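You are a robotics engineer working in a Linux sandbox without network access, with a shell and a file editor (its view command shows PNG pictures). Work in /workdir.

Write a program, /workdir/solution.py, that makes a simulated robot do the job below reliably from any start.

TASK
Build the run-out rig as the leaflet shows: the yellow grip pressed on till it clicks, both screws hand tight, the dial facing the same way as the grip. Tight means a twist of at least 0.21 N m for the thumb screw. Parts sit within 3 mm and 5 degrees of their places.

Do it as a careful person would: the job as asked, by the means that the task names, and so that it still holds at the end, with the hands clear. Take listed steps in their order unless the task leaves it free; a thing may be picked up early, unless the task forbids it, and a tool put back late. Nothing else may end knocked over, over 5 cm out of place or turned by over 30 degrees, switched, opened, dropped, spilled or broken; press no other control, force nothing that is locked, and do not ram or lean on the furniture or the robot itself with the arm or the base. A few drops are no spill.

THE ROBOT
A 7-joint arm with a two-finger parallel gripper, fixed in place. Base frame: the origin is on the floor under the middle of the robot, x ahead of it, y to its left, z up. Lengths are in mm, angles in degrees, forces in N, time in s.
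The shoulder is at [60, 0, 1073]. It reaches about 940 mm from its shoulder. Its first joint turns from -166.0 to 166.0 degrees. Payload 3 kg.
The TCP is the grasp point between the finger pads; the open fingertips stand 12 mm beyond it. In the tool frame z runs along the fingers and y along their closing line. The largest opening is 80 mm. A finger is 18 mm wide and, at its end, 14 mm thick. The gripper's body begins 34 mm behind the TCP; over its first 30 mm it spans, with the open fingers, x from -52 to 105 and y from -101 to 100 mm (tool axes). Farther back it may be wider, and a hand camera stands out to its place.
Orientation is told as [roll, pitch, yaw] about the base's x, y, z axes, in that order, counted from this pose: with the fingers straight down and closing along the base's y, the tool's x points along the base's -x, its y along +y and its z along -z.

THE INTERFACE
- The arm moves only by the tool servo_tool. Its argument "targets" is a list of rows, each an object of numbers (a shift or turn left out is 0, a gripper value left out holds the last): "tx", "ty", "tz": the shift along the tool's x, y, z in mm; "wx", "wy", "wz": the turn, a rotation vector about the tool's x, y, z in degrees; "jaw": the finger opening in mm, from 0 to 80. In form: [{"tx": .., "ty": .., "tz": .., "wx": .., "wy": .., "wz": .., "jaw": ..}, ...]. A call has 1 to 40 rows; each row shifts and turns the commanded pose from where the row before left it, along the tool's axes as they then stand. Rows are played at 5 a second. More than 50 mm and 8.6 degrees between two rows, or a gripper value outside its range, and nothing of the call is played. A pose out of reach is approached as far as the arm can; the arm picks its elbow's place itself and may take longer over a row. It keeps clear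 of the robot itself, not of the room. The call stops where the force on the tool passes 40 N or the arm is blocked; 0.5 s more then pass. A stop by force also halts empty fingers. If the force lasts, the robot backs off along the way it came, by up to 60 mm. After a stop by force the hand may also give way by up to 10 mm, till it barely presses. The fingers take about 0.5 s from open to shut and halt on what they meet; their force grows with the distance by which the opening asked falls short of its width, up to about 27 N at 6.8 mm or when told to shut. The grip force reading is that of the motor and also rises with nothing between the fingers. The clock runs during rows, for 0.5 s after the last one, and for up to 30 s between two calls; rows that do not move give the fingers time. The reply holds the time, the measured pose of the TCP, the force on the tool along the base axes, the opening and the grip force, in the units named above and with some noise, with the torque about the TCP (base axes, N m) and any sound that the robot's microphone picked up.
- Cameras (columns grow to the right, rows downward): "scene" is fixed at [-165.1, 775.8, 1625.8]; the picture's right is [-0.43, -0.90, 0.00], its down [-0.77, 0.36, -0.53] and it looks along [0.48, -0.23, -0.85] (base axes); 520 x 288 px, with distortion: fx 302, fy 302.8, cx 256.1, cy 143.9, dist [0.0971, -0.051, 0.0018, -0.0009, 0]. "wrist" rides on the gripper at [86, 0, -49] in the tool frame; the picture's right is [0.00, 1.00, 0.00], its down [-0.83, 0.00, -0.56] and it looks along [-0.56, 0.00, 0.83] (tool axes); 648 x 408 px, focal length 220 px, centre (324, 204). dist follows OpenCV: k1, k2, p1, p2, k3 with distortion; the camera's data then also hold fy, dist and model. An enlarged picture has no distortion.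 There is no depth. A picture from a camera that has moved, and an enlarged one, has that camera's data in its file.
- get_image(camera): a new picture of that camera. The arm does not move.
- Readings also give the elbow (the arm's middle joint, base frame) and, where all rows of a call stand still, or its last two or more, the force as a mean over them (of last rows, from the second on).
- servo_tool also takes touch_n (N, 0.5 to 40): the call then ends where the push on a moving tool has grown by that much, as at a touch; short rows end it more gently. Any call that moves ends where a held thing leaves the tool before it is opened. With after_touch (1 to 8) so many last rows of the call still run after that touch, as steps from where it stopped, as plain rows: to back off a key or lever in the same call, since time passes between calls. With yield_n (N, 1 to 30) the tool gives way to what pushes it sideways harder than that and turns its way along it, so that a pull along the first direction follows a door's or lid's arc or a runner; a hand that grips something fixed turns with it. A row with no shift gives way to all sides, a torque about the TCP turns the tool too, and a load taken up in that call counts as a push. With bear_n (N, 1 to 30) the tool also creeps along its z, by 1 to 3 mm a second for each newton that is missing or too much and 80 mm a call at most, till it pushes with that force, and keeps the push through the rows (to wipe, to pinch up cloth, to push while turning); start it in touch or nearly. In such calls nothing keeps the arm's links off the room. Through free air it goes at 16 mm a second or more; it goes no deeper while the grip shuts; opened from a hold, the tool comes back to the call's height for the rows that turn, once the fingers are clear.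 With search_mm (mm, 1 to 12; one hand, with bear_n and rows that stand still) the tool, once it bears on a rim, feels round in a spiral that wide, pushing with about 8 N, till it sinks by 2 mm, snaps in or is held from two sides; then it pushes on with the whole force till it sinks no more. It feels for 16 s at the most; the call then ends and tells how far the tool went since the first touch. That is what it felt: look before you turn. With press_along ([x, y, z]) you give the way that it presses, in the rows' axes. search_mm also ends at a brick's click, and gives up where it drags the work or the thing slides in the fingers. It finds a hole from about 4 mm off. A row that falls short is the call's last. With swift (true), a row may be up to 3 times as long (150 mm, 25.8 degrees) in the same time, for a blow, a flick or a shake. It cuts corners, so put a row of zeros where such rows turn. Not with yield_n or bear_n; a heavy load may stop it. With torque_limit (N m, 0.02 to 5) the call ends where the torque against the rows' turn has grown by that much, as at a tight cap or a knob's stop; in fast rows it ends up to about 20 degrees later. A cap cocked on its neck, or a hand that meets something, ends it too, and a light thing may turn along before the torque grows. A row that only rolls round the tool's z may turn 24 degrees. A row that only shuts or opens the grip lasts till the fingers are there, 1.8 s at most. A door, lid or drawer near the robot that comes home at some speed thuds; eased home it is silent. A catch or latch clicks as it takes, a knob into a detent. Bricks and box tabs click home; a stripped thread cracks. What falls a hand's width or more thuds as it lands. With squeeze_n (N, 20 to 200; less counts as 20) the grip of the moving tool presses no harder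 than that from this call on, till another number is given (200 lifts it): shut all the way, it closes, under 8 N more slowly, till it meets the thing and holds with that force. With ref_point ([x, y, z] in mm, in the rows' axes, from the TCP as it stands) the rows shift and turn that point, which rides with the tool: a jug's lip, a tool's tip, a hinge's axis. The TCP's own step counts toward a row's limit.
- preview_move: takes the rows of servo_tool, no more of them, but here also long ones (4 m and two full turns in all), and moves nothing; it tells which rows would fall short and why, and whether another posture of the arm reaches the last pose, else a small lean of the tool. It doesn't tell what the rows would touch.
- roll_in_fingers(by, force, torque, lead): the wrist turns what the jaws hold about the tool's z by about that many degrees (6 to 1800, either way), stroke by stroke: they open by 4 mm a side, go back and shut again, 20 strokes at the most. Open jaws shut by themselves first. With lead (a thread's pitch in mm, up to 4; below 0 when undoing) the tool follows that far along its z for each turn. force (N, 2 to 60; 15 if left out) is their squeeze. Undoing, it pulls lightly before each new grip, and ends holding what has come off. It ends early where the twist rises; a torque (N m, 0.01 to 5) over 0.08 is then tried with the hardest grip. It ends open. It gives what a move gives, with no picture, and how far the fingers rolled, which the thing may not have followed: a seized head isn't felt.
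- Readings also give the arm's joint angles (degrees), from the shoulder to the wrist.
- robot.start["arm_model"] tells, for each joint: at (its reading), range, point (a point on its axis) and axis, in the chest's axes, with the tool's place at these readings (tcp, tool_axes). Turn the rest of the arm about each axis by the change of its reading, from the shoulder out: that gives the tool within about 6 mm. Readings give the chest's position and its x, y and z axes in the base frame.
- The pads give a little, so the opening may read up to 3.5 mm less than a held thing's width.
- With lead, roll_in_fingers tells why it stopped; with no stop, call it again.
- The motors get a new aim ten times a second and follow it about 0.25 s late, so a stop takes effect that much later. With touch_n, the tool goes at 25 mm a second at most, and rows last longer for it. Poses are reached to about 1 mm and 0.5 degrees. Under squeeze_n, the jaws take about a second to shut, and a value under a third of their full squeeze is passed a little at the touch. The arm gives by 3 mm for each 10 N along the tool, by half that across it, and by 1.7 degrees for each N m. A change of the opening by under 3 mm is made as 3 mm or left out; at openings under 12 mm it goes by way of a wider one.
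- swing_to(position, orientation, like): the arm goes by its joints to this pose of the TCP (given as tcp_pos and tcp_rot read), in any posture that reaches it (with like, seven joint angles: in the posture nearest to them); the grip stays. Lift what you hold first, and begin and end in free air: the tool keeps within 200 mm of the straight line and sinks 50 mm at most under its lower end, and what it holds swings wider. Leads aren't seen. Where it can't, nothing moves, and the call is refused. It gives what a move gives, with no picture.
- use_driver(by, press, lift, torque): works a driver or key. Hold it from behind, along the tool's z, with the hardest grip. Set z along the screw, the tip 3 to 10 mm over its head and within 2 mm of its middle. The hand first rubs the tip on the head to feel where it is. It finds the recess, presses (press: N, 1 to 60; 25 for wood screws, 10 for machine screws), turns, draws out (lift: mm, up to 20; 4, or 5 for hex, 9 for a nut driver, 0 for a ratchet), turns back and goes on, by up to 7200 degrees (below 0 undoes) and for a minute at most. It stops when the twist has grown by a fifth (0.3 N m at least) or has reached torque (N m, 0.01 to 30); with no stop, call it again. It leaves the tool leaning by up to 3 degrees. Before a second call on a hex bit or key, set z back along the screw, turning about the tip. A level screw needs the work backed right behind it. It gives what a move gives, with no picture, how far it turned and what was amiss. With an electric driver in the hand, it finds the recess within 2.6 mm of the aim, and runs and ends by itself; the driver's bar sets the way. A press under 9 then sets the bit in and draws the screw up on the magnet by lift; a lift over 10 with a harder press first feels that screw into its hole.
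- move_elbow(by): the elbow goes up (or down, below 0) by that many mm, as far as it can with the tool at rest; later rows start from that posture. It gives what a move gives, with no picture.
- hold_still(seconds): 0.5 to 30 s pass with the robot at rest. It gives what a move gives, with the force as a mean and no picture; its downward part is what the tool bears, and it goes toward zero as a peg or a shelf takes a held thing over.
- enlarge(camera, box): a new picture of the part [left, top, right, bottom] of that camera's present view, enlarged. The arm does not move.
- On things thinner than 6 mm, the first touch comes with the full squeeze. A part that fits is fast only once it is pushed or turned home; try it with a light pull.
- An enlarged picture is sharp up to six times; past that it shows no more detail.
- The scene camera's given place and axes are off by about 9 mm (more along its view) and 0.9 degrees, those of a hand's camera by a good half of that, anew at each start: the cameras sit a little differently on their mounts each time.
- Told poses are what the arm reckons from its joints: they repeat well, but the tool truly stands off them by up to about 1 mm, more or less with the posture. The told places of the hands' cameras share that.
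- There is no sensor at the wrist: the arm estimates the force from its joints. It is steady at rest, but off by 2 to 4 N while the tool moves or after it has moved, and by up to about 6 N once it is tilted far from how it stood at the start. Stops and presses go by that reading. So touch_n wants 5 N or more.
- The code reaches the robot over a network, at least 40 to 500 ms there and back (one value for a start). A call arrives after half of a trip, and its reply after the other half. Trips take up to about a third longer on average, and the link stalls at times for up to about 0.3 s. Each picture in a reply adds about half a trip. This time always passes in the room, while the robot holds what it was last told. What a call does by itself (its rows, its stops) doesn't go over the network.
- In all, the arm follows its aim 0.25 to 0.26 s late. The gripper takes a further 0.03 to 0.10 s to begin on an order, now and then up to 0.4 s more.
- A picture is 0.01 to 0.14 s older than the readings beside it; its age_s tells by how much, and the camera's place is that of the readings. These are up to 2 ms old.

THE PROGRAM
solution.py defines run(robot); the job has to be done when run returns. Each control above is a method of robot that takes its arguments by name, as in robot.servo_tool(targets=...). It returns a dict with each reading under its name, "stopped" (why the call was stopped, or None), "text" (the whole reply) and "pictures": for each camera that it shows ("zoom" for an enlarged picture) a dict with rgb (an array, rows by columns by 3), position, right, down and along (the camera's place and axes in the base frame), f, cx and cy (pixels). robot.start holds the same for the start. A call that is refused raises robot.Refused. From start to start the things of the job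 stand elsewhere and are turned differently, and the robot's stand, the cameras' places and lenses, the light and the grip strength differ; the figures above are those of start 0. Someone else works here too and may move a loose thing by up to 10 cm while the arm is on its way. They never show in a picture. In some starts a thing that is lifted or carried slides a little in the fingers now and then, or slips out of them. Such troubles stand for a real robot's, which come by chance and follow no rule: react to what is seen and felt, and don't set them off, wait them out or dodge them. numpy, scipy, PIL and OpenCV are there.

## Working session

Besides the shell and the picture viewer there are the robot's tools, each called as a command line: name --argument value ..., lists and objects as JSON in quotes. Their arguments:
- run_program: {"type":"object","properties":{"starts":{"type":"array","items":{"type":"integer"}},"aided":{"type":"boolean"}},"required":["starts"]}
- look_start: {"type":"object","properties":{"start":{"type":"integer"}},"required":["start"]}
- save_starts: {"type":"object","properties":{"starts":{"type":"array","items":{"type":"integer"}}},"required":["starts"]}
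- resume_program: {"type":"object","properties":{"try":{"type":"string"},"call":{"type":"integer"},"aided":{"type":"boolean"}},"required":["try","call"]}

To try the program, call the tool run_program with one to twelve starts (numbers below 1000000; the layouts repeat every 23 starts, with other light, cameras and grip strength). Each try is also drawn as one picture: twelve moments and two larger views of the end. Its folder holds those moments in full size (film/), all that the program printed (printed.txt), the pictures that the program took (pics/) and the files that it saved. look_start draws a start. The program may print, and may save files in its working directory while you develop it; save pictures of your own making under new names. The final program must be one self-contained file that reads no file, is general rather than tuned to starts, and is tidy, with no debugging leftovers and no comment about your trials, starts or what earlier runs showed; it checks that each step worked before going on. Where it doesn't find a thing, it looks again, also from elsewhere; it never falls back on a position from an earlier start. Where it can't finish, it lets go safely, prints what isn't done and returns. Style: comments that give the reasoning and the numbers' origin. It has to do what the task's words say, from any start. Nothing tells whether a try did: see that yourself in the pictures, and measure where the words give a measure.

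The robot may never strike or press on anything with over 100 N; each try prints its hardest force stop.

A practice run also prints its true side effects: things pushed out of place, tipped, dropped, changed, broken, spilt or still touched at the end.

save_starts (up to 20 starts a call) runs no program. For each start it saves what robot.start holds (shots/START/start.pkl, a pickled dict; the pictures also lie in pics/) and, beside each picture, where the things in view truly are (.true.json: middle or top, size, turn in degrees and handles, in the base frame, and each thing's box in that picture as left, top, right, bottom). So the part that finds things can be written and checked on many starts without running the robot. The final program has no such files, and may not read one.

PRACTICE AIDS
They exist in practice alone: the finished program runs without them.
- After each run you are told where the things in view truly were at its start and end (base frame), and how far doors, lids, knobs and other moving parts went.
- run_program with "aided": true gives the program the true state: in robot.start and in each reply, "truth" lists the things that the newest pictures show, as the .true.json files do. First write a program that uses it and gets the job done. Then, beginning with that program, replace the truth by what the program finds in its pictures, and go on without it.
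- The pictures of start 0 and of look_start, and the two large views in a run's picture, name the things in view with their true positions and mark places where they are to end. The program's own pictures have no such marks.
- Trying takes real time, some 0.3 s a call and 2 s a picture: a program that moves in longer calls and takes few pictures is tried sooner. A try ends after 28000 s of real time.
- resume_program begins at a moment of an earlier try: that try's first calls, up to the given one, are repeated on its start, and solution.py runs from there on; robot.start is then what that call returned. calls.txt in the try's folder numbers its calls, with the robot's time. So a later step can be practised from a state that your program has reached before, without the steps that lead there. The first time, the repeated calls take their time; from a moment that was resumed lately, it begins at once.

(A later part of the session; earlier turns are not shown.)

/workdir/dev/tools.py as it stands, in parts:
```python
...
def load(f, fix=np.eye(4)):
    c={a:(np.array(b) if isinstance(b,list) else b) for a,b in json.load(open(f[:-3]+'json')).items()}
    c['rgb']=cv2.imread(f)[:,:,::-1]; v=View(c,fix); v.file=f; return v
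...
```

```bash
cd /workdir && ls && ls src dev && cat src/a_geom.py src/b_shape.py
```

```text
dev
pics
runs
shots
solution.py
src
start0
dev:
lib0.py
mont.py
tools.py

src:
a_geom.py
b_shape.py
c_parts.py
d_view.py
"""Builds the run-out rig in the leaflet's order.

Every part is found with the wrist camera by fitting its edge model to pictures, is
measured again in the fingers, and is checked in its seat before the next one is fetched.
Poses are 4x4 matrices in the robot's base frame; lengths are in mm, angles in degrees.
"""
import itertools

import cv2
import numpy as np
from scipy.optimize import least_squares
from scipy.spatial.transform import Rotation

X, Y, Z = np.eye(3)


# ---------------------------------------------------------------- geometry

def unit(v):
    v = np.asarray(v, float)
    return v / np.maximum(np.linalg.norm(v, axis=-1, keepdims=True), 1e-9)


def shift(x=0.0, y=0.0, z=0.0):
    T = np.eye(4)
    T[:3, 3] = x, y, z
    return T


def turn(axis, degrees):
    T = np.eye(4)
    T[:3, :3] = cv2.Rodrigues(np.radians(degrees) * np.asarray(axis, float))[0]
    return T


def frame(x, y, z, origin=(0, 0, 0)):
    T = np.eye(4)
    T[:3] = np.stack([x, y, z, origin], 1)
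    return T


def inv(T):
    out = np.eye(4)
    out[:3, :3] = T[:3, :3].T
    out[:3, 3] = -T[:3, :3].T @ T[:3, 3]
    return out


def carry(T, points):
    return np.asarray(points, float) @ T[:3, :3].T + T[:3, 3]


def rotvec(T):
    return Rotation.from_matrix(T[:3, :3]).as_rotvec(degrees=True)


def from_six(d):
    """The pose that is shifted by d[:3] and turned by the rotation vector d[3:]."""
    return shift(*d[:3]) @ turn(d[3:], 1.0)


def to_six(T):
    return np.r_[T[:3, 3], rotvec(T)]


def about(point, T):
    """The motion T, carried out about a point instead of the origin."""
    return shift(*point) @ T @ shift(*-np.asarray(point, float))


def angle(a, b):
    return np.degrees(np.arccos(np.clip(unit(a) @ unit(b), -1, 1)))


def heading(v):
    return np.degrees(np.arctan2(v[1], v[0]))


def swing_onto(a, b):
    """The least turn that lays direction a on direction b."""
    axis = np.cross(a, b)
    if np.linalg.norm(axis) < 1e-9:
        axis = np.cross(a, X if abs(a[0]) < 0.9 else Y)
    return turn(unit(axis), angle(a, b))


def between(A, B, s):
    """The pose a fraction s of the straight way from A to B."""
    T = A @ turn(rotvec(inv(A) @ B), s)
    T[:3, 3] = (1 - s) * A[:3, 3] + s * B[:3, 3]
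    return T


# ---------------------------------------------------------------- part models

class Shape:
    """A rigid thing: sharp edges and round outlines to fit, convex solids to hide and to hit."""

    def __init__(self, name):
        self.name = name
        self.points, self.tangents = np.zeros((0, 3)), np.zeros((0, 3))
        self.bulges = np.zeros((0, 3))      # from a rounded edge's core line out to its crest
        self.rods = []      # (middle of one end, middle of the other, radius)
        self.solids = []    # (outward normals, offsets, corners)

    def _add(self, points, tangents, at, bulge=(0, 0, 0)):
        self.points = np.vstack([self.points, carry(at, points)])
        self.tangents = np.vstack([self.tangents, tangents @ at[:3, :3].T])
        self.bulges = np.vstack([self.bulges, np.tile(at[:3, :3] @ bulge, (len(points), 1))])

    def line(self, a, b, at=np.eye(4), gap=1.5, bulge=(0, 0, 0)):
        a, b = np.array(a, float), np.array(b, float)
        n = max(2, int(np.linalg.norm(b - a) / gap))
        s = (np.arange(n)[:, None] + 1) / (n + 1)
        self._add(a + s * (b - a), np.tile(unit(b - a), (n, 1)), at, bulge)
        return self

    def ring(self, radius, z, at=np.eye(4), gap=1.5):
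        a = np.linspace(0, 2 * np.pi, max(12, int(2 * np.pi * radius / gap)), endpoint=False)
        c, s = np.cos(a), np.sin(a)
        self._add(np.c_[radius * c, radius * s, z + 0 * a], np.c_[-s, c, 0 * a], at)
        return self

    def solid(self, outline, z0, z1, at=np.eye(4)):
        """A convex prism over an anticlockwise outline."""
        p = np.array(outline, float)
        side = unit((np.roll(p, -1, 0) - p) @ [[0, -1], [1, 0]])
        normals = np.vstack([np.c_[side, 0 * side[:, 0]], -Z, Z]) @ at[:3, :3].T
        offsets = np.r_[(side * p).sum(1), -z0, z1] + normals @ at[:3, 3]
        corners = np.vstack([np.c_[p, np.full(len(p), z)] for z in (z0, z1)])
        self.solids.append((normals, offsets, carry(at, corners)))
        return self

    def wire(self, outline, z0, z1, at=np.eye(4), gap=1.5):
        """The edges of a prism."""
        for a, b in zip(outline, outline[1:] + outline[:1]):
            self.line((*a, z0), (*b, z0), at, gap).line((*a, z1), (*b, z1), at, gap)
            self.line((*a, z0), (*a, z1), at, gap)
        return self

    def block(self, xs, ys, zs, at=np.eye(4)):
        """A box that hides and collides but has no edges to fit."""
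        (x0, x1), (y0, y1) = sorted(xs), sorted(ys)
        return self.solid([(x1, y1), (x0, y1), (x0, y0), (x1, y0)], *zs, at)

    def box(self, x, y, z0, z1, rounding, gap=1.5):
        """A box about the z axis, with rounded edges."""
        core = np.array([x, y, z1 - z0]) / 2 - rounding
        for k in range(3):
            for signs in itertools.product((1, -1), repeat=2):
                out, along = np.insert(signs, k, 0), np.eye(3)[k]
                self.line((out - along) * core, (out + along) * core, shift(z=(z0 + z1) / 2), gap,
                          rounding * unit(out))
        return self.block((-x / 2, x / 2), (-y / 2, y / 2), (z0, z1))

    def rod(self, radius, z0, z1, at=np.eye(4), rims=(0, 0), gap=1.5):
        """A cylinder; rims gives each end's chamfer, or None where no edge shows."""
        a = np.linspace(0, 2 * np.pi, 16, endpoint=False)
        lo, hi = (0 if c is None else c for c in rims)
        self.solid(radius * np.c_[np.cos(a), np.sin(a)], z0, z1, at)
        self.rods.append((carry(at, Z * (z0 + lo)), carry(at, Z * (z1 - hi)), radius))
        for chamfer, z, inward in ((rims[0], z0, 1), (rims[1], z1, -1)):
            if chamfer is not None:
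                self.ring(radius, z + inward * chamfer, at, gap)
            if chamfer:
                self.ring(radius - chamfer, z, at, gap)
        return self

    @property
    def corners(self):
        return np.vstack([s[2] for s in self.solids])

    @property
    def middle(self):
        return (self.corners.min(0) + self.corners.max(0)) / 2

    @property
    def radius(self):
        return np.linalg.norm(self.corners - self.middle, axis=1).max()

    def hides(self, points, eye, grow):
        """Which points are out of sight from eye (both in this shape's frame)."""
        hidden = np.zeros(len(points), bool)
        for normals, offsets, _ in self.solids:
            depth = offsets + grow - points @ normals.T
            rate = (eye - points) @ normals.T
            rate[np.abs(rate) < 1e-9] = 1e-9
            t = depth / rate
            enter = np.where(rate < 0, t, 0).max(1)
            leave = np.where(rate > 0, t, 1).min(1)
            hidden |= enter < leave
        return hidden

    def edges_from(self, eye):
        """Points and tangents of the edges and outlines seen from eye (in this shape's frame)."""
        # A rounded edge shows at its crest, unless it forms the outline: then at its side.
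        rounding = np.linalg.norm(self.bulges, axis=1, keepdims=True)
        side = unit(np.cross(self.tangents, eye - self.points))
        lean = (side * unit(self.bulges)).sum(1, keepdims=True)
        shown = np.where(np.abs(lean) > 0.7, rounding * side * np.sign(lean), self.bulges)
        points, tangents = [self.points + shown], [self.tangents]
        for a, b, radius in self.rods:
            axis = unit(b - a)
            out = (eye - a) - axis * ((eye - a) @ axis)
            k = radius / max(np.linalg.norm(out), 1e-6)
            if k < 0.9:
                n = max(2, int(np.linalg.norm(b - a) / 1.5))
                along = a + (np.arange(n)[:, None] + 1) / (n + 1) * (b - a)
                for sign in (1, -1):
                    touch = k * unit(out) + sign * np.sqrt(1 - k * k) * np.cross(axis, unit(out))
                    points.append(along + radius * touch)
                    tangents.append(np.tile(axis, (n, 1)))
        points, tangents = np.vstack(points), np.vstack(tangents)
        seen = ~self.hides(points, eye, -0.25 - 0.3 * rounding.max(initial=0))
        return points[seen], tangents[seen]
```

```bash
cd /workdir && cat src/c_parts.py src/d_view.py dev/tools.py dev/lib0.py dev/mont.py; cat /tmp/t5.py
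```

```text
TABLE = 740.0
PLATE = 19.0
POST_X, POST_Y = 55.0, -5.0
VEE_Y = (31.0, -41.0)
STOP_Y = 61.0
UPRIGHT_XZ = frame(X, Z, -Y)

def make_base(PLATE=19.0,foot=3,h=10,W=150,vy=VEE_Y,sy=STOP_Y,px=POST_X,py=POST_Y):
    s = Shape("base").box(W, W, foot, PLATE, gap=3)
    for x in (-px, px):
        s.ring(10.2, PLATE, shift(x, py)).ring(9.2, PLATE-0.2, shift(x, py))
    for x, y in [(12, vy[0]), (12, vy[1]), (8, sy)]:
        for side in (1, -1):
            s.rod(3, PLATE, PLATE + h, shift(side * x, y), rims=(0, 1.2))
    return s



# ---------------------------------------------------------------- pictures and model fitting

class View:
    """One picture with its camera; blockers are (shape, pose) pairs that may hide things in it."""

    def __init__(self, picture, mount_fix=np.eye(4), blockers=()):
        self.rgb = np.asarray(picture["rgb"], np.uint8)
        axes = np.stack([picture["right"], picture["down"], picture["along"]], 1)
        self.told = frame(*Rotation.from_matrix(axes).as_matrix().T, picture["position"])
        self.pose = self.told @ mount_fix
        self.f = float(picture["f"])
        self.centre = np.array([picture["cx"], picture["cy"]], float) - 0.5
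        self.size = np.array(self.rgb.shape[1::-1])
        self.blockers = list(blockers)
        # Logarithms make contrast independent of the light; the two colour channels keep the
        # edges of steel that mirrors the table's brightness.
        r, g, b = cv2.split(np.log(cv2.GaussianBlur(self.rgb.astype(np.float32), (0, 0), 0.9) + 16))
        self.tones = cv2.merge([(r + g + b) / 3, 1.5 * (g - (r + b) / 2), r - b])

    @property
    def eye(self):
        return self.pose[:3, 3]

    def project(self, points):
        p = carry(inv(self.pose), points)
        return self.centre + self.f * p[..., :2] / np.maximum(p[..., 2:], 1.0)

    def on_level(self, pixels, z):
        """Where the rays through these pixels meet the level plane at height z."""
        p = (np.asarray(pixels, float) - self.centre) / self.f
        ray = np.concatenate([p, np.ones_like(p[..., :1])], -1) @ self.pose[:3, :3].T
        return self.eye + ray * (z - self.eye[2]) / np.minimum(ray[..., 2:], -1e-3)

    def inside(self, pixels, margin=2):
        return ((pixels >= margin) & (pixels < self.size - 1 - margin)).all(-1)

    def unhidden(self, points, blockers=()):
        seen = self.inside(self.project(points))
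        for shape, T in [*self.blockers, *blockers]:
            back = inv(T)
            seen &= ~shape.hides(carry(back, points), carry(back, self.eye), 0.8)
        return seen

    def edges(self, shape, T, blockers=()):
        """The shape's visible edge points at pose T, their pixels and their normals in the picture."""
        points, tangents = shape.edges_from(carry(inv(T), self.eye))
        points, tangents = carry(T, points), tangents @ T[:3, :3].T
        pixels = self.project(points)
        along = self.project(points + 0.1 * tangents) - pixels
        scale = self.f / np.linalg.norm(points - self.eye, axis=1)
        keep = self.unhidden(points, blockers) & (np.linalg.norm(along, axis=1) > 0.025 * scale)
        return points[keep], pixels[keep], unit(along[keep]) @ [[0, 1], [-1, 0]]

    def steps(self, pixels, normals, reach):
        """Offset along each normal of the likeliest edge within reach pixels, and its contrast."""
        k = np.arange(-int(reach) - 3, int(reach) + 4)
        profile = 0
        for side in (-1.5, 0, 1.5):
            at = (pixels + side * normals @ [[0, 1], [-1, 0]])[:, None] + k[:, None] * normals[:, None]
            profile = profile + cv2.remap(self.tones, at.astype(np.float32), None, cv2.INTER_LINEAR,
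                                          borderMode=cv2.BORDER_REPLICATE) / 3
        slope = np.linalg.norm(profile[:, 2:] - profile[:, :-2], axis=2) / 2
        left, here, right, k = slope[:, :-2], slope[:, 1:-1], slope[:, 2:], k[2:-2]
        merit = np.where((here >= left) & (here > right), here / (here + 0.03), 0)
        best = (merit * np.exp(-(k / reach) ** 2)).argmax(1)
        i = np.arange(len(best)), best
        bend = np.minimum(left[i] - 2 * here[i] + right[i], -1e-6)
        return k[best] + np.clip((left[i] - right[i]) / (2 * bend), -1, 1), here[i] * (merit[i] > 0)


class Fit:
    """A fitted pose; support is the share of the visible model edges that the pictures show."""

    def __init__(self, pose, support, count, information):
        self.pose, self.support, self.count, self.information = pose, support, count, information


def fit(shape, T, views, doubt, reach=3.0, blockers=(), axes=np.eye(4), pivot=None, start=None):
    """Fits the shape's edges to the views, from up to reach mm off.

    doubt holds the standard deviations of T: three shifts along and three turns about the
    given axes, at the pivot (the shape's middle if none is given).
    """
    pivot = carry(T, shape.middle) if pivot is None else pivot
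    local = frame(*axes[:3, :3].T, pivot)
    d = np.zeros(6) if start is None else to_six(inv(local) @ start @ inv(T) @ local)
    prior = np.diag(1 / np.square(np.asarray(doubt, float)))
    now, information, hits, count = T, prior, 0, 0
    for span in np.geomspace(reach, min(reach, 0.4), 8):
        moved = local @ from_six(d)
        now = moved @ inv(local) @ T
        rows, gaps, weights, widths, hits, count = [], [], [], [], 0, 0
        for view in views:
            points, pixels, normals = view.edges(shape, now, blockers)
            if len(points) < 6:
                continue
            p = carry(inv(view.pose), points)
            scale = view.f / p[:, 2]                        # pixels per mm
            window = max(2.5, span * np.median(scale))
            offset, contrast = view.steps(pixels, normals, window)
            push = np.c_[normals, -(normals * p[:, :2]).sum(1) / p[:, 2]]
            push = push @ view.pose[:3, :3].T @ local[:3, :3]
            lever = (points - moved[:3, 3]) @ local[:3, :3]
            rows.append(np.c_[push, np.radians(np.cross(lever, push))])
            gaps.append(offset / scale)
            # Neighbouring samples share their errors (bevels, highlights), so each one counts
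            # as good to only 0.6 mm and a pixel.
            clear = np.clip((contrast - 0.006) / 0.012, 0, 1)
            weights.append(clear / (0.36 + 1 / scale ** 2))
            widths.append(window / scale)
            hits += (clear * (np.abs(offset) < np.maximum(1.5, 0.5 * scale))).sum()
            count += len(points)
        if not rows:
            break
        J, gap, weight, width = (np.concatenate(a) for a in (rows, gaps, weights, widths))
        step = np.zeros(6)
        for _ in range(4):
            w = weight / (1 + ((gap - J @ step) / (0.4 * width)) ** 2) ** 2
            information = J.T @ (J * w[:, None]) + prior
            step = np.linalg.solve(information, J.T @ (w * gap) - prior @ d)
        d = d + step
        now = local @ from_six(d) @ inv(local) @ T
    return Fit(now, hits / max(count, 1), count, information)


def solve_mount(views, fits, shape):
    """The wrist camera's mounting error and the shape's pose, from its fits in single views.

    The thing stands flat on the table, and the mount is off by about 5 mm and 0.5 degrees.
    """
    slack = np.diag(np.square([0.25] * 3 + [0.03] * 3))     # what the arm's own reckoning adds
    roots = [np.linalg.cholesky(np.linalg.inv(np.linalg.inv(f.information) + slack)).T for f in fits]
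    first = fits[0].pose

    def unpack(x):
        at = first[:3, 3] + [x[6], x[7], 0]
        return from_six(x[:6]), shift(at[0], at[1], TABLE + x[8]) @ turn(Z, heading(first[:3, 0]) + x[9])

    def misfit(x):
        fix, T = unpack(x)
        out = [x[:3] / 5.0, x[3:6] / 0.6, [x[8] / 0.7]]
        for view, found, root in zip(views, fits, roots):
            seen = view.pose @ inv(view.told @ fix) @ T
            local = shift(*carry(found.pose, shape.middle))
            out.append(root @ to_six(inv(local) @ seen @ inv(found.pose) @ local))
        return np.concatenate(out)

    best = least_squares(misfit, np.zeros(10), loss="soft_l1", f_scale=2.0, diff_step=None)
    return (*unpack(best.x), np.abs(best.fun[7:]).reshape(-1, 6).max(1))
import glob, json, os, sys, pickle
for _f in sorted(glob.glob('/workdir/src/[a-y]_*.py')): exec(compile(open(_f).read(), _f, 'exec'))
np.set_printoptions(precision=2, suppress=True, linewidth=170)
def load(f, fix=np.eye(4)):
    c={a:(np.array(b) if isinstance(b,list) else b) for a,b in json.load(open(f[:-3]+'json')).items()}
    c['rgb']=cv2.imread(f)[:,:,::-1]; v=View(c,fix); v.file=f; return v
def pics(run, kind='zoom'): return sorted(glob.glob(f'/workdir/runs/{run}/pics/*_{kind}.png'))
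def overlay(view, items, k=2, crop=None):
    im=cv2.resize(view.rgb[:,:,::-1],None,fx=k,fy=k,interpolation=cv2.INTER_CUBIC)
    for shape,T in items:
        _,px,_=view.edges(shape,T)
        for u,v in (px+.5)*k-.5: cv2.circle(im,(int(round(u*16)),int(round(v*16))),14,(255,0,255),-1,cv2.LINE_AA,4)
    return im
def sheet(ims, cols, out='/workdir/pics/m.png'):
    H=max(i.shape[0] for i in ims); W=max(i.shape[1] for i in ims); rows=(len(ims)+cols-1)//cols
    M=np.zeros((rows*H,cols*W,3),np.uint8)
    for k,im in enumerate(ims): M[k//cols*H:k//cols*H+im.shape[0],k%cols*W:k%cols*W+im.shape[1]]=im
    cv2.imwrite(out,M)
def rectify(view, T, x0,x1,y0,y1, k=10, grid=5):
    xs=x0+(np.arange(int((x1-x0)*k))+.5)/k; ys=y1-(np.arange(int((y1-y0)*k))+.5)/k
    P=np.stack([*np.meshgrid(xs,ys),np.zeros((len(ys),len(xs)))],-1)
    im=cv2.remap(view.rgb[:,:,::-1].copy(),view.project(carry(T,P)).astype(np.float32),None,cv2.INTER_CUBIC)
    if grid:
        for x in np.arange(np.ceil(x0/grid)*grid,x1,grid):
            for y in np.arange(np.ceil(y0/grid)*grid,y1,grid):
                cv2.circle(im,(int((x-x0)*k),int((y1-y)*k)),2 if x==0 or y==0 else 1,(255,0,255),-1)
            if x%(2*grid)==0: cv2.putText(im,f'{x:.0f}',(int((x-x0)*k)-6,10),0,.35,(0,255,255),1)
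        for y in np.arange(np.ceil(y0/grid)*grid,y1,grid):
            if y%(2*grid)==0: cv2.putText(im,f'{y:.0f}',(0,int((y1-y)*k)+4),0,.35,(0,255,255),1)
    return im
def truth(run): 
    d={}
    for t in json.load(open(f'/workdir/runs/{run}/truth0.json')): d[(t['name'],tuple(t['centre']))]=t
    return list(d.values())
import numpy as np, cv2, pickle
from scipy.spatial.transform import Rotation as Rot
R0 = np.diag([-1.,1.,-1.])
def rpy2R(rpy): return Rot.from_euler('xyz', rpy, degrees=True).as_matrix() @ R0
def R2rpy(R): return Rot.from_matrix(R @ R0.T).as_euler('xyz', degrees=True)
def Rz(a): return Rot.from_euler('z', a, degrees=True).as_matrix()
def Ry(a): return Rot.from_euler('y', a, degrees=True).as_matrix()
def Rx(a): return Rot.from_euler('x', a, degrees=True).as_matrix()
def down(yaw, pitch=0): return Rz(yaw) @ Ry(pitch) @ R0
class Arm:
    def __init__(s, robot):
        s.r = robot; s.take(robot.start); s.n=0
    def take(s, rep):
        s.rep = rep; s.p = np.array(rep['tcp_pos'], float); s.R = rpy2R(rep['tcp_rot']); return rep
    def rows(s, p0, R0_, p1, R1, step=40., ang=8.):
        rv = Rot.from_matrix(R0_.T @ R1).as_rotvec(degrees=True)
        n = int(max(1, np.ceil(np.linalg.norm(p1-p0)/step), np.ceil(np.linalg.norm(rv)/ang)))
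        out=[]; R=R0_.copy(); dR = Rot.from_rotvec(rv/n, degrees=True).as_matrix()
        for i in range(n):
            t = R.T @ ((p1-p0)/n); w = rv/n
            out.append(dict(tx=t[0],ty=t[1],tz=t[2],wx=w[0],wy=w[1],wz=w[2])); R = R @ dR
        return [{k:float(v) for k,v in r.items()} for r in out]
    def move(s, p, R=None, jaw=None, step=40., **kw):
        R = s.R if R is None else R
        rows = s.rows(s.p, s.R, np.array(p,float), R, step)
        if jaw is not None: rows[0]['jaw']=jaw
        for i in range(0,len(rows),40):
            rep = s.take(s.r.servo_tool(targets=rows[i:i+40], **kw))
        print('move', np.round(p,1), '->', s.p, rep['tcp_rot'], 'F',rep['force'], 'w',rep['width'], rep['stopped'])
        return rep
    def jaw(s,w,**kw):
        rep=s.take(s.r.servo_tool(targets=[dict(jaw=w)],**kw)); print('jaw',w,rep['width'],rep['grasp_force'],s.p,rep['force'],rep['stopped']); return rep
    def img(s):
        return s.r.get_image(camera='wrist')['pictures']['wrist']
    def zoom(s, box):
        return s.r.enlarge(camera='wrist', box=[int(round(b)) for b in box])['pictures']['zoom']
    def zoom_at(s, cam, P, mag):
        u,v = project(cam, np.array(P,float)); w=648/mag/2; h=408/mag/2
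        u=np.clip(u,w,648-w); v=np.clip(v,h,408-h)
        return s.zoom([u-w,v-h,u+w,v+h])
def project(c, P):
    d = np.asarray(P,float)-c['position']; z = d@c['along']
    return np.stack([c['cx']+c['f']*(d@c['right'])/z, c['cy']+c['f']*(d@c['down'])/z],-1)
CAM_P=np.array([86.,0,-49]); CAM_A=np.array([-.5625,0,.8268])
def look_pose(P, R, dist):
    cam = np.array(P,float) - dist*(R@CAM_A)
    return cam - R@CAM_P
import sys, cv2, numpy as np
# usage: mont.py out cols scale [rot] files...
out=sys.argv[1]; cols=int(sys.argv[2]); sc=float(sys.argv[3]); fs=sys.argv[4:]
rot=False
if fs[0]=='rot': rot=True; fs=fs[1:]
ims=[]
for f in fs:
    im=cv2.imread(f)
    if im is None: continue
    if rot: im=im[::-1,::-1].copy()
    im=cv2.resize(im,None,fx=sc,fy=sc,interpolation=cv2.INTER_AREA if sc<1 else cv2.INTER_CUBIC)
    cv2.putText(im,f.split('/')[-1][:-4],(2,11),cv2.FONT_HERSHEY_SIMPLEX,0.4,(0,255,255),1)
    ims.append(im)
H=max(i.shape[0] for i in ims); W=max(i.shape[1] for i in ims)
rows=(len(ims)+cols-1)//cols
M=np.zeros((rows*H,cols*W,3),np.uint8)
for k,im in enumerate(ims):
    M[k//cols*H:k//cols*H+im.shape[0],k%cols*W:k%cols*W+im.shape[1]]=im
cv2.imwrite(out,M)
exec(open('/workdir/dev/tools.py').read())
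fix,T,V=pickle.load(open('/tmp/V3.pkl','rb'))
def tune(make,P,T,vs,doubt,steps=(0.8,0.4,0.2,0.1),free=None):
    # coordinate search on summed edge contrast
    def score(P,T):
        s=make(**P); r=fit(s,T,vs,doubt,reach=0.8); tot=0;n=0
        for v in vs:
            pts,px,nr=v.edges(s,r.pose); o,c=v.steps(px,nr,4); sc=v.f/np.linalg.norm(pts-v.eye,axis=1)
            tot+=(np.clip(c/0.03,0,1)*np.exp(-(o/sc/0.3)**2)).sum(); n+=len(o)
        return tot/n,r.pose
    T=fit(make(**P),T,vs,doubt,reach=3).pose
    best,T=score(P,T)
    for st in steps:
        for k in (free or P):
            for sg in (1,-1):
                while True:
                    Q=dict(P); Q[k]=round(P[k]+sg*st,2); sc,T2=score(Q,T)
                    if sc>best+1e-4: best,P,T=sc,Q,T2
                    else: break
    print(P,round(best,3),to_six(T)); return make(**P),T
def base(top,foot,rd,cone,ro,ri,zi):
    s = Shape("base").box(150,150, foot, top, rd, gap=3)
    for x in (-55, 55): s.ring(ro, top, shift(x, -5)).ring(ri, top-0.3, shift(x, -5))
    for x, y in [(12, 31), (12, -41), (8, 61)]:
        for side in (1, -1):
            at=shift(side*x,y); s.rod(3, top, 29-cone, at, rims=(0, 0)).ring(zi,29,at)
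    return s
tune(base,dict(top=20,foot=2,rd=1,cone=1.5,ro=10.2,ri=9.2,zi=1.8),T,V['base'][:4]+V['base'][6:]+V['pins']+V['hole'],[3,3,3,.1,.1,3],steps=(.4,.15))
def screw(a,b,rn,rs,ch,rh): return Shape('s').rod(rs,0,a,rims=(0.5,0)).rod(rn,a,b).rod(rh,b,90,rims=(ch,ch))
d=np.array([np.cos(np.radians(-127+66)),np.sin(np.radians(-127+66)),0]); ax=unit(-d+[0,0,.14])
s,Ts=tune(screw,dict(a=68,b=77,rn=9,rs=2.9,ch=1,rh=14),shift(*(np.array([625,-279,749])-45*ax))@swing_onto(Z,ax),V['screw']+V['dial'][1:],[3,3,1,1,1,3])
print('screw axis',Ts[:3,2])
F=frame(X,Z,-Y)
def dial(c,front,back,bez,rb,rf,col,rc,stem,rp,cap,rk):
    at=shift(z=c)@F
    return Shape('d').rod(rp,0,stem,rims=(.8,None)).rod(4,stem,col,rims=(.8,0)).rod(rc,col,c-25,rims=(0,None)).rod(rk,c+25,cap,rims=(None,.5)).rod(28,bez,front,at,rims=(0,None)).ring(rf,front,at).rod(rb,-back,bez,at,rims=(0,None))
a=np.radians(69); up=np.array([-np.sin(a),np.cos(a),0])
s2,Td=tune(dial,dict(c=71,front=9.5,back=9.5,bez=5,rb=26.5,rf=25.3,col=35,rc=7.5,stem=13,rp=2,cap=106,rk=3.5),frame(np.cross(-Z,up),-Z,up,np.array([663,-232,749.5])-53*up),V['dial']+V['screw'][1:],[3,3,1,.3,.3,3])
sheet([overlay(v,[(s,Ts),(s2,Td)],1.45) for v in V['dial'][1:]],2)
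def vee(n,t): 
    return Shape('vee').wire([(-20,0),(20,0),(20,33),(t,33),(0,n),(-t,33),(-20,33)],-11,11,F).solid([(0,0),(20,0),(20,33),(t,33),(0,n)],-11,11,F).solid([(-20,0),(0,0),(0,n),(-t,33),(-20,33)],-11,11,F)
def at(x,y,yaw): return shift(x,y,TABLE)@turn(Z,yaw)
D=[3,3,.5,.1,.1,3]
tune(vee,dict(n=18,t=15),at(386,-58,-37),V['vee'],D)
tune(lambda rd,x,y,z:Shape('s').box(x,y,0,z,rd),dict(rd=.8,x=30,y=16,z=38),at(649,323,-169),V['stop'],D,steps=(.3,.1))
tune(lambda rd,a,b,c,d:Shape('s').box(140,26,0,12,rd,3).ring(a,12).ring(b,12,shift(55)).ring(b,12,shift(-55)).ring(c,11.5).ring(d,11.5,shift(55)).ring(d,11.5,shift(-55)),dict(rd=.8,a=8.2,b=7.2,c=7.3,d=6.3),at(390,-117,-6),V['bridge'],D,steps=(.3,.1))
for nm,h,c,xs in (('pblock',30,at(551,295,-102),[(-75,6.3),(-20,9.5),(30,9.5),(75,7.5)]),('dblock',42,at(537,-215,-90),[(-70,3.5),(-10,3.5),(65,4.5)])):
    r=fit(Shape('b').box(200,56,0,h,1,3),c,V[nm],D,3); print(nm,to_six(r.pose),r.support)
    cv2.imwrite(f'/tmp/{nm}.png',rectify(V[nm][0],r.pose@shift(z=h),-105,105,-32,32,6,5))
sheet([cv2.imread(f'/tmp/{n}.png') for n in('pblock','dblock')],1,'pics/m2.png')
```

```bash
cd /workdir && ls runs/010_start0/pics | head -40; python3 dev/mont.py pics/m.png 3 0.75 $(ls runs/010_start0/pics/*_zoom.png); cat runs/010_start0/truth0.json | python3 -c "
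import json,sys
seen=set()
for t in json.load(sys.stdin):
    k=(t['name'],tuple(t['centre']))
    if k in seen: continue
    seen.add(k); print({a:b for a,b in t.items() if a!='box'})
"; cat solution.py | tail -50
```

```text
000_scene.json
000_scene.png
000_wrist.json
000_wrist.png
002_zoom.json
002_zoom.png
005_zoom.json
005_zoom.png
007_zoom.json
007_zoom.png
009_zoom.json
009_zoom.png
012_zoom.json
012_zoom.png
014_zoom.json
014_zoom.png
016_zoom.json
016_zoom.png
019_zoom.json
019_zoom.png
021_zoom.json
021_zoom.png
024_zoom.json
024_zoom.png
026_zoom.json
026_zoom.png
029_zoom.json
029_zoom.png
{'name': 'rig base', 'centre': [479.0, 578.0, 754.0], 'size': [150.0, 150.0, 29.0], 'yaw': 156.0, 'tilt': 0, 'foot_top_z': [740.0, 769.0]}
{'name': 'vee block', 'centre': [236.0, 809.0, 756.0], 'size': [40.0, 22.0, 33.0], 'yaw': -143.0, 'tilt': 0, 'foot_top_z': [740.0, 773.0]}
{'name': 'vee block', 'centre': [299.0, 545.0, 756.0], 'size': [40.0, 22.0, 33.0], 'yaw': -167.0, 'tilt': 0, 'foot_top_z': [740.0, 773.0]}
{'name': 'end stop', 'centre': [69.0, 725.0, 759.0], 'size': [30.0, 16.0, 38.0], 'yaw': -34.0, 'tilt': 0, 'foot_top_z': [740.0, 778.0]}
{'name': 'test bar', 'centre': [286.0, 875.0, 818.0], 'size': [12.0, 12.0, 148.0], 'yaw': -46.0, 'tilt': 0, 'foot_top_z': [744.0, 892.0]}
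{'name': 'bridge pillar', 'centre': [135.0, 517.0, 769.0], 'size': [18.0, 18.0, 59.0], 'yaw': -151.0, 'tilt': 0, 'foot_top_z': [740.0, 799.0]}
{'name': 'bridge pillar', 'centre': [285.0, 465.0, 769.0], 'size': [18.0, 18.0, 59.0], 'yaw': 123.0, 'tilt': 0, 'foot_top_z': [740.0, 799.0]}
{'name': 'gauge bridge', 'centre': [552.0, 294.0, 746.0], 'size': [140.0, 26.0, 12.0], 'yaw': 136.0, 'tilt': 0, 'foot_top_z': [740.0, 752.0]}
{'name': 'brass bush', 'centre': [307.0, 429.0, 751.0], 'size': [22.0, 22.0, 23.0], 'yaw': -70.0, 'tilt': 0, 'foot_top_z': [740.0, 763.0]}
{'name': 'dial gauge', 'centre': [416.0, 367.0, 750.0], 'size': [56.0, 20.0, 106.0], 'yaw': 80.0, 'tilt': 90, 'foot_top_z': [740.0, 759.0]}
{'name': 'turning grip', 'centre': [343.0, 688.0, 749.0], 'size': [30.0, 30.0, 18.0], 'yaw': 160.0, 'tilt': 0, 'foot_top_z': [740.0, 758.0]}
{'name': 'thumb screw', 'centre': [677.0, 507.0, 749.0], 'size': [28.0, 28.0, 90.0], 'yaw': 120.0, 'tilt': 82, 'foot_top_z': [723.0, 775.0]}
{'name': 'thumb screw', 'centre': [584.0, 387.0, 749.0], 'size': [28.0, 28.0, 90.0], 'yaw': -63.0, 'tilt': 82, 'foot_top_z': [728.0, 770.0]}
        for i in range(0,len(rows),40):
            rep = s.take(s.r.servo_tool(targets=rows[i:i+40], **kw))
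        print('move', np.round(p,1), '->', s.p, rep['tcp_rot'], 'F',rep['force'], 'w',rep['width'], rep['stopped'])
        return rep
    def jaw(s,w,**kw):
        rep=s.take(s.r.servo_tool(targets=[dict(jaw=w)],**kw)); print('jaw',w,rep['width'],rep['grasp_force'],s.p,rep['force'],rep['stopped']); return rep
    def img(s):
        return s.r.get_image(camera='wrist')['pictures']['wrist']
    def zoom(s, box):
        return s.r.enlarge(camera='wrist', box=[int(round(b)) for b in box])['pictures']['zoom']
    def zoom_at(s, cam, P, mag):
        u,v = project(cam, np.array(P,float)); w=648/mag/2; h=408/mag/2
        u=np.clip(u,w,648-w); v=np.clip(v,h,408-h)
        return s.zoom([u-w,v-h,u+w,v+h])
def project(c, P):
    d = np.asarray(P,float)-c['position']; z = d@c['along']
    return np.stack([c['cx']+c['f']*(d@c['right'])/z, c['cy']+c['f']*(d@c['down'])/z],-1)
CAM_P=np.array([86.,0,-49]); CAM_A=np.array([-.5625,0,.8268])
def look_pose(P, R, dist):
    cam = np.array(P,float) - dist*(R@CAM_A)
    return cam - R@CAM_P
import time, json
def run(robot):
    a=Arm(robot); log=[]
    json.dump(robot.start['truth'],open('truth0.json','w'))
    def swing(p,R):
        try: a.take(robot.swing_to(position=[float(x) for x in p],orientation=[float(x) for x in R2rpy(R)])); return True
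        except robot.Refused as e: print('refused',e); return False
    def note(n):
        log.append((n,a.p.tolist(),a.rep['tcp_rot'],a.rep['joint angles'])); json.dump(log,open('log.json','w'))
    sc=robot.start['pictures']['scene']; aim=sc['position']+sc['along']*(740-sc['position'][2])/sc['along'][2]
    c=np.degrees(np.arctan2(aim[1],aim[0]-60)); S=np.array([60,0,0.])
    for r,pitch,ks in ((400,16,(-36,0,36)),(610,8,(44,22,0,-22,-44))):
        for k in ks:
            R=down(c+k,pitch); cam=S+Rz(c+k)@np.array([r,0,1170.])
            if swing(cam-R@CAM_P,R): a.zoom([135,30,513,268]); note('s')
    b=[t for t in robot.start['truth'] if t['name']=='rig base'][0]; P=np.array(b['centre'])+[0,0,4.]
    z=np.degrees(np.arctan2(P[1],P[0]-60)); u=Rz(z)@np.array([1.,0,0])
    for yaw,pitch,off,h in ((0,0,90,270),(-90,0,0,175),(0,0,0,175),(90,0,0,175)):
        R=down(z+yaw,pitch)
        if swing(P+[0,0,h]-u*off,R):
            cam=dict(position=a.p+a.R@CAM_P,along=a.R@CAM_A,right=a.R[:,1],down=a.R@np.array([-.8268,0,-.5625]),f=220.3,cx=324,cy=204)
            a.zoom_at(cam,P,np.linalg.norm(cam['position']-P)/125); note('c')
    e=[]
    for h in (70,50,42,38,30):
        t=P+[0,0,h]; R=down(z+90)
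        if np.hypot(*(np.array([x for x in robot.start['truth'] if x['name']=='test bar'][0]['centre'])-P)[:2])<180: break
        a.take(robot.servo_tool(targets=a.rows(a.p,a.R,t+[0,0,30],R)))
        e.append(np.round(a.p-t-[0,0,30],1).tolist()+np.round(Rot.from_matrix(a.R@R.T).as_rotvec(degrees=True),1).tolist())
    print(e)
```

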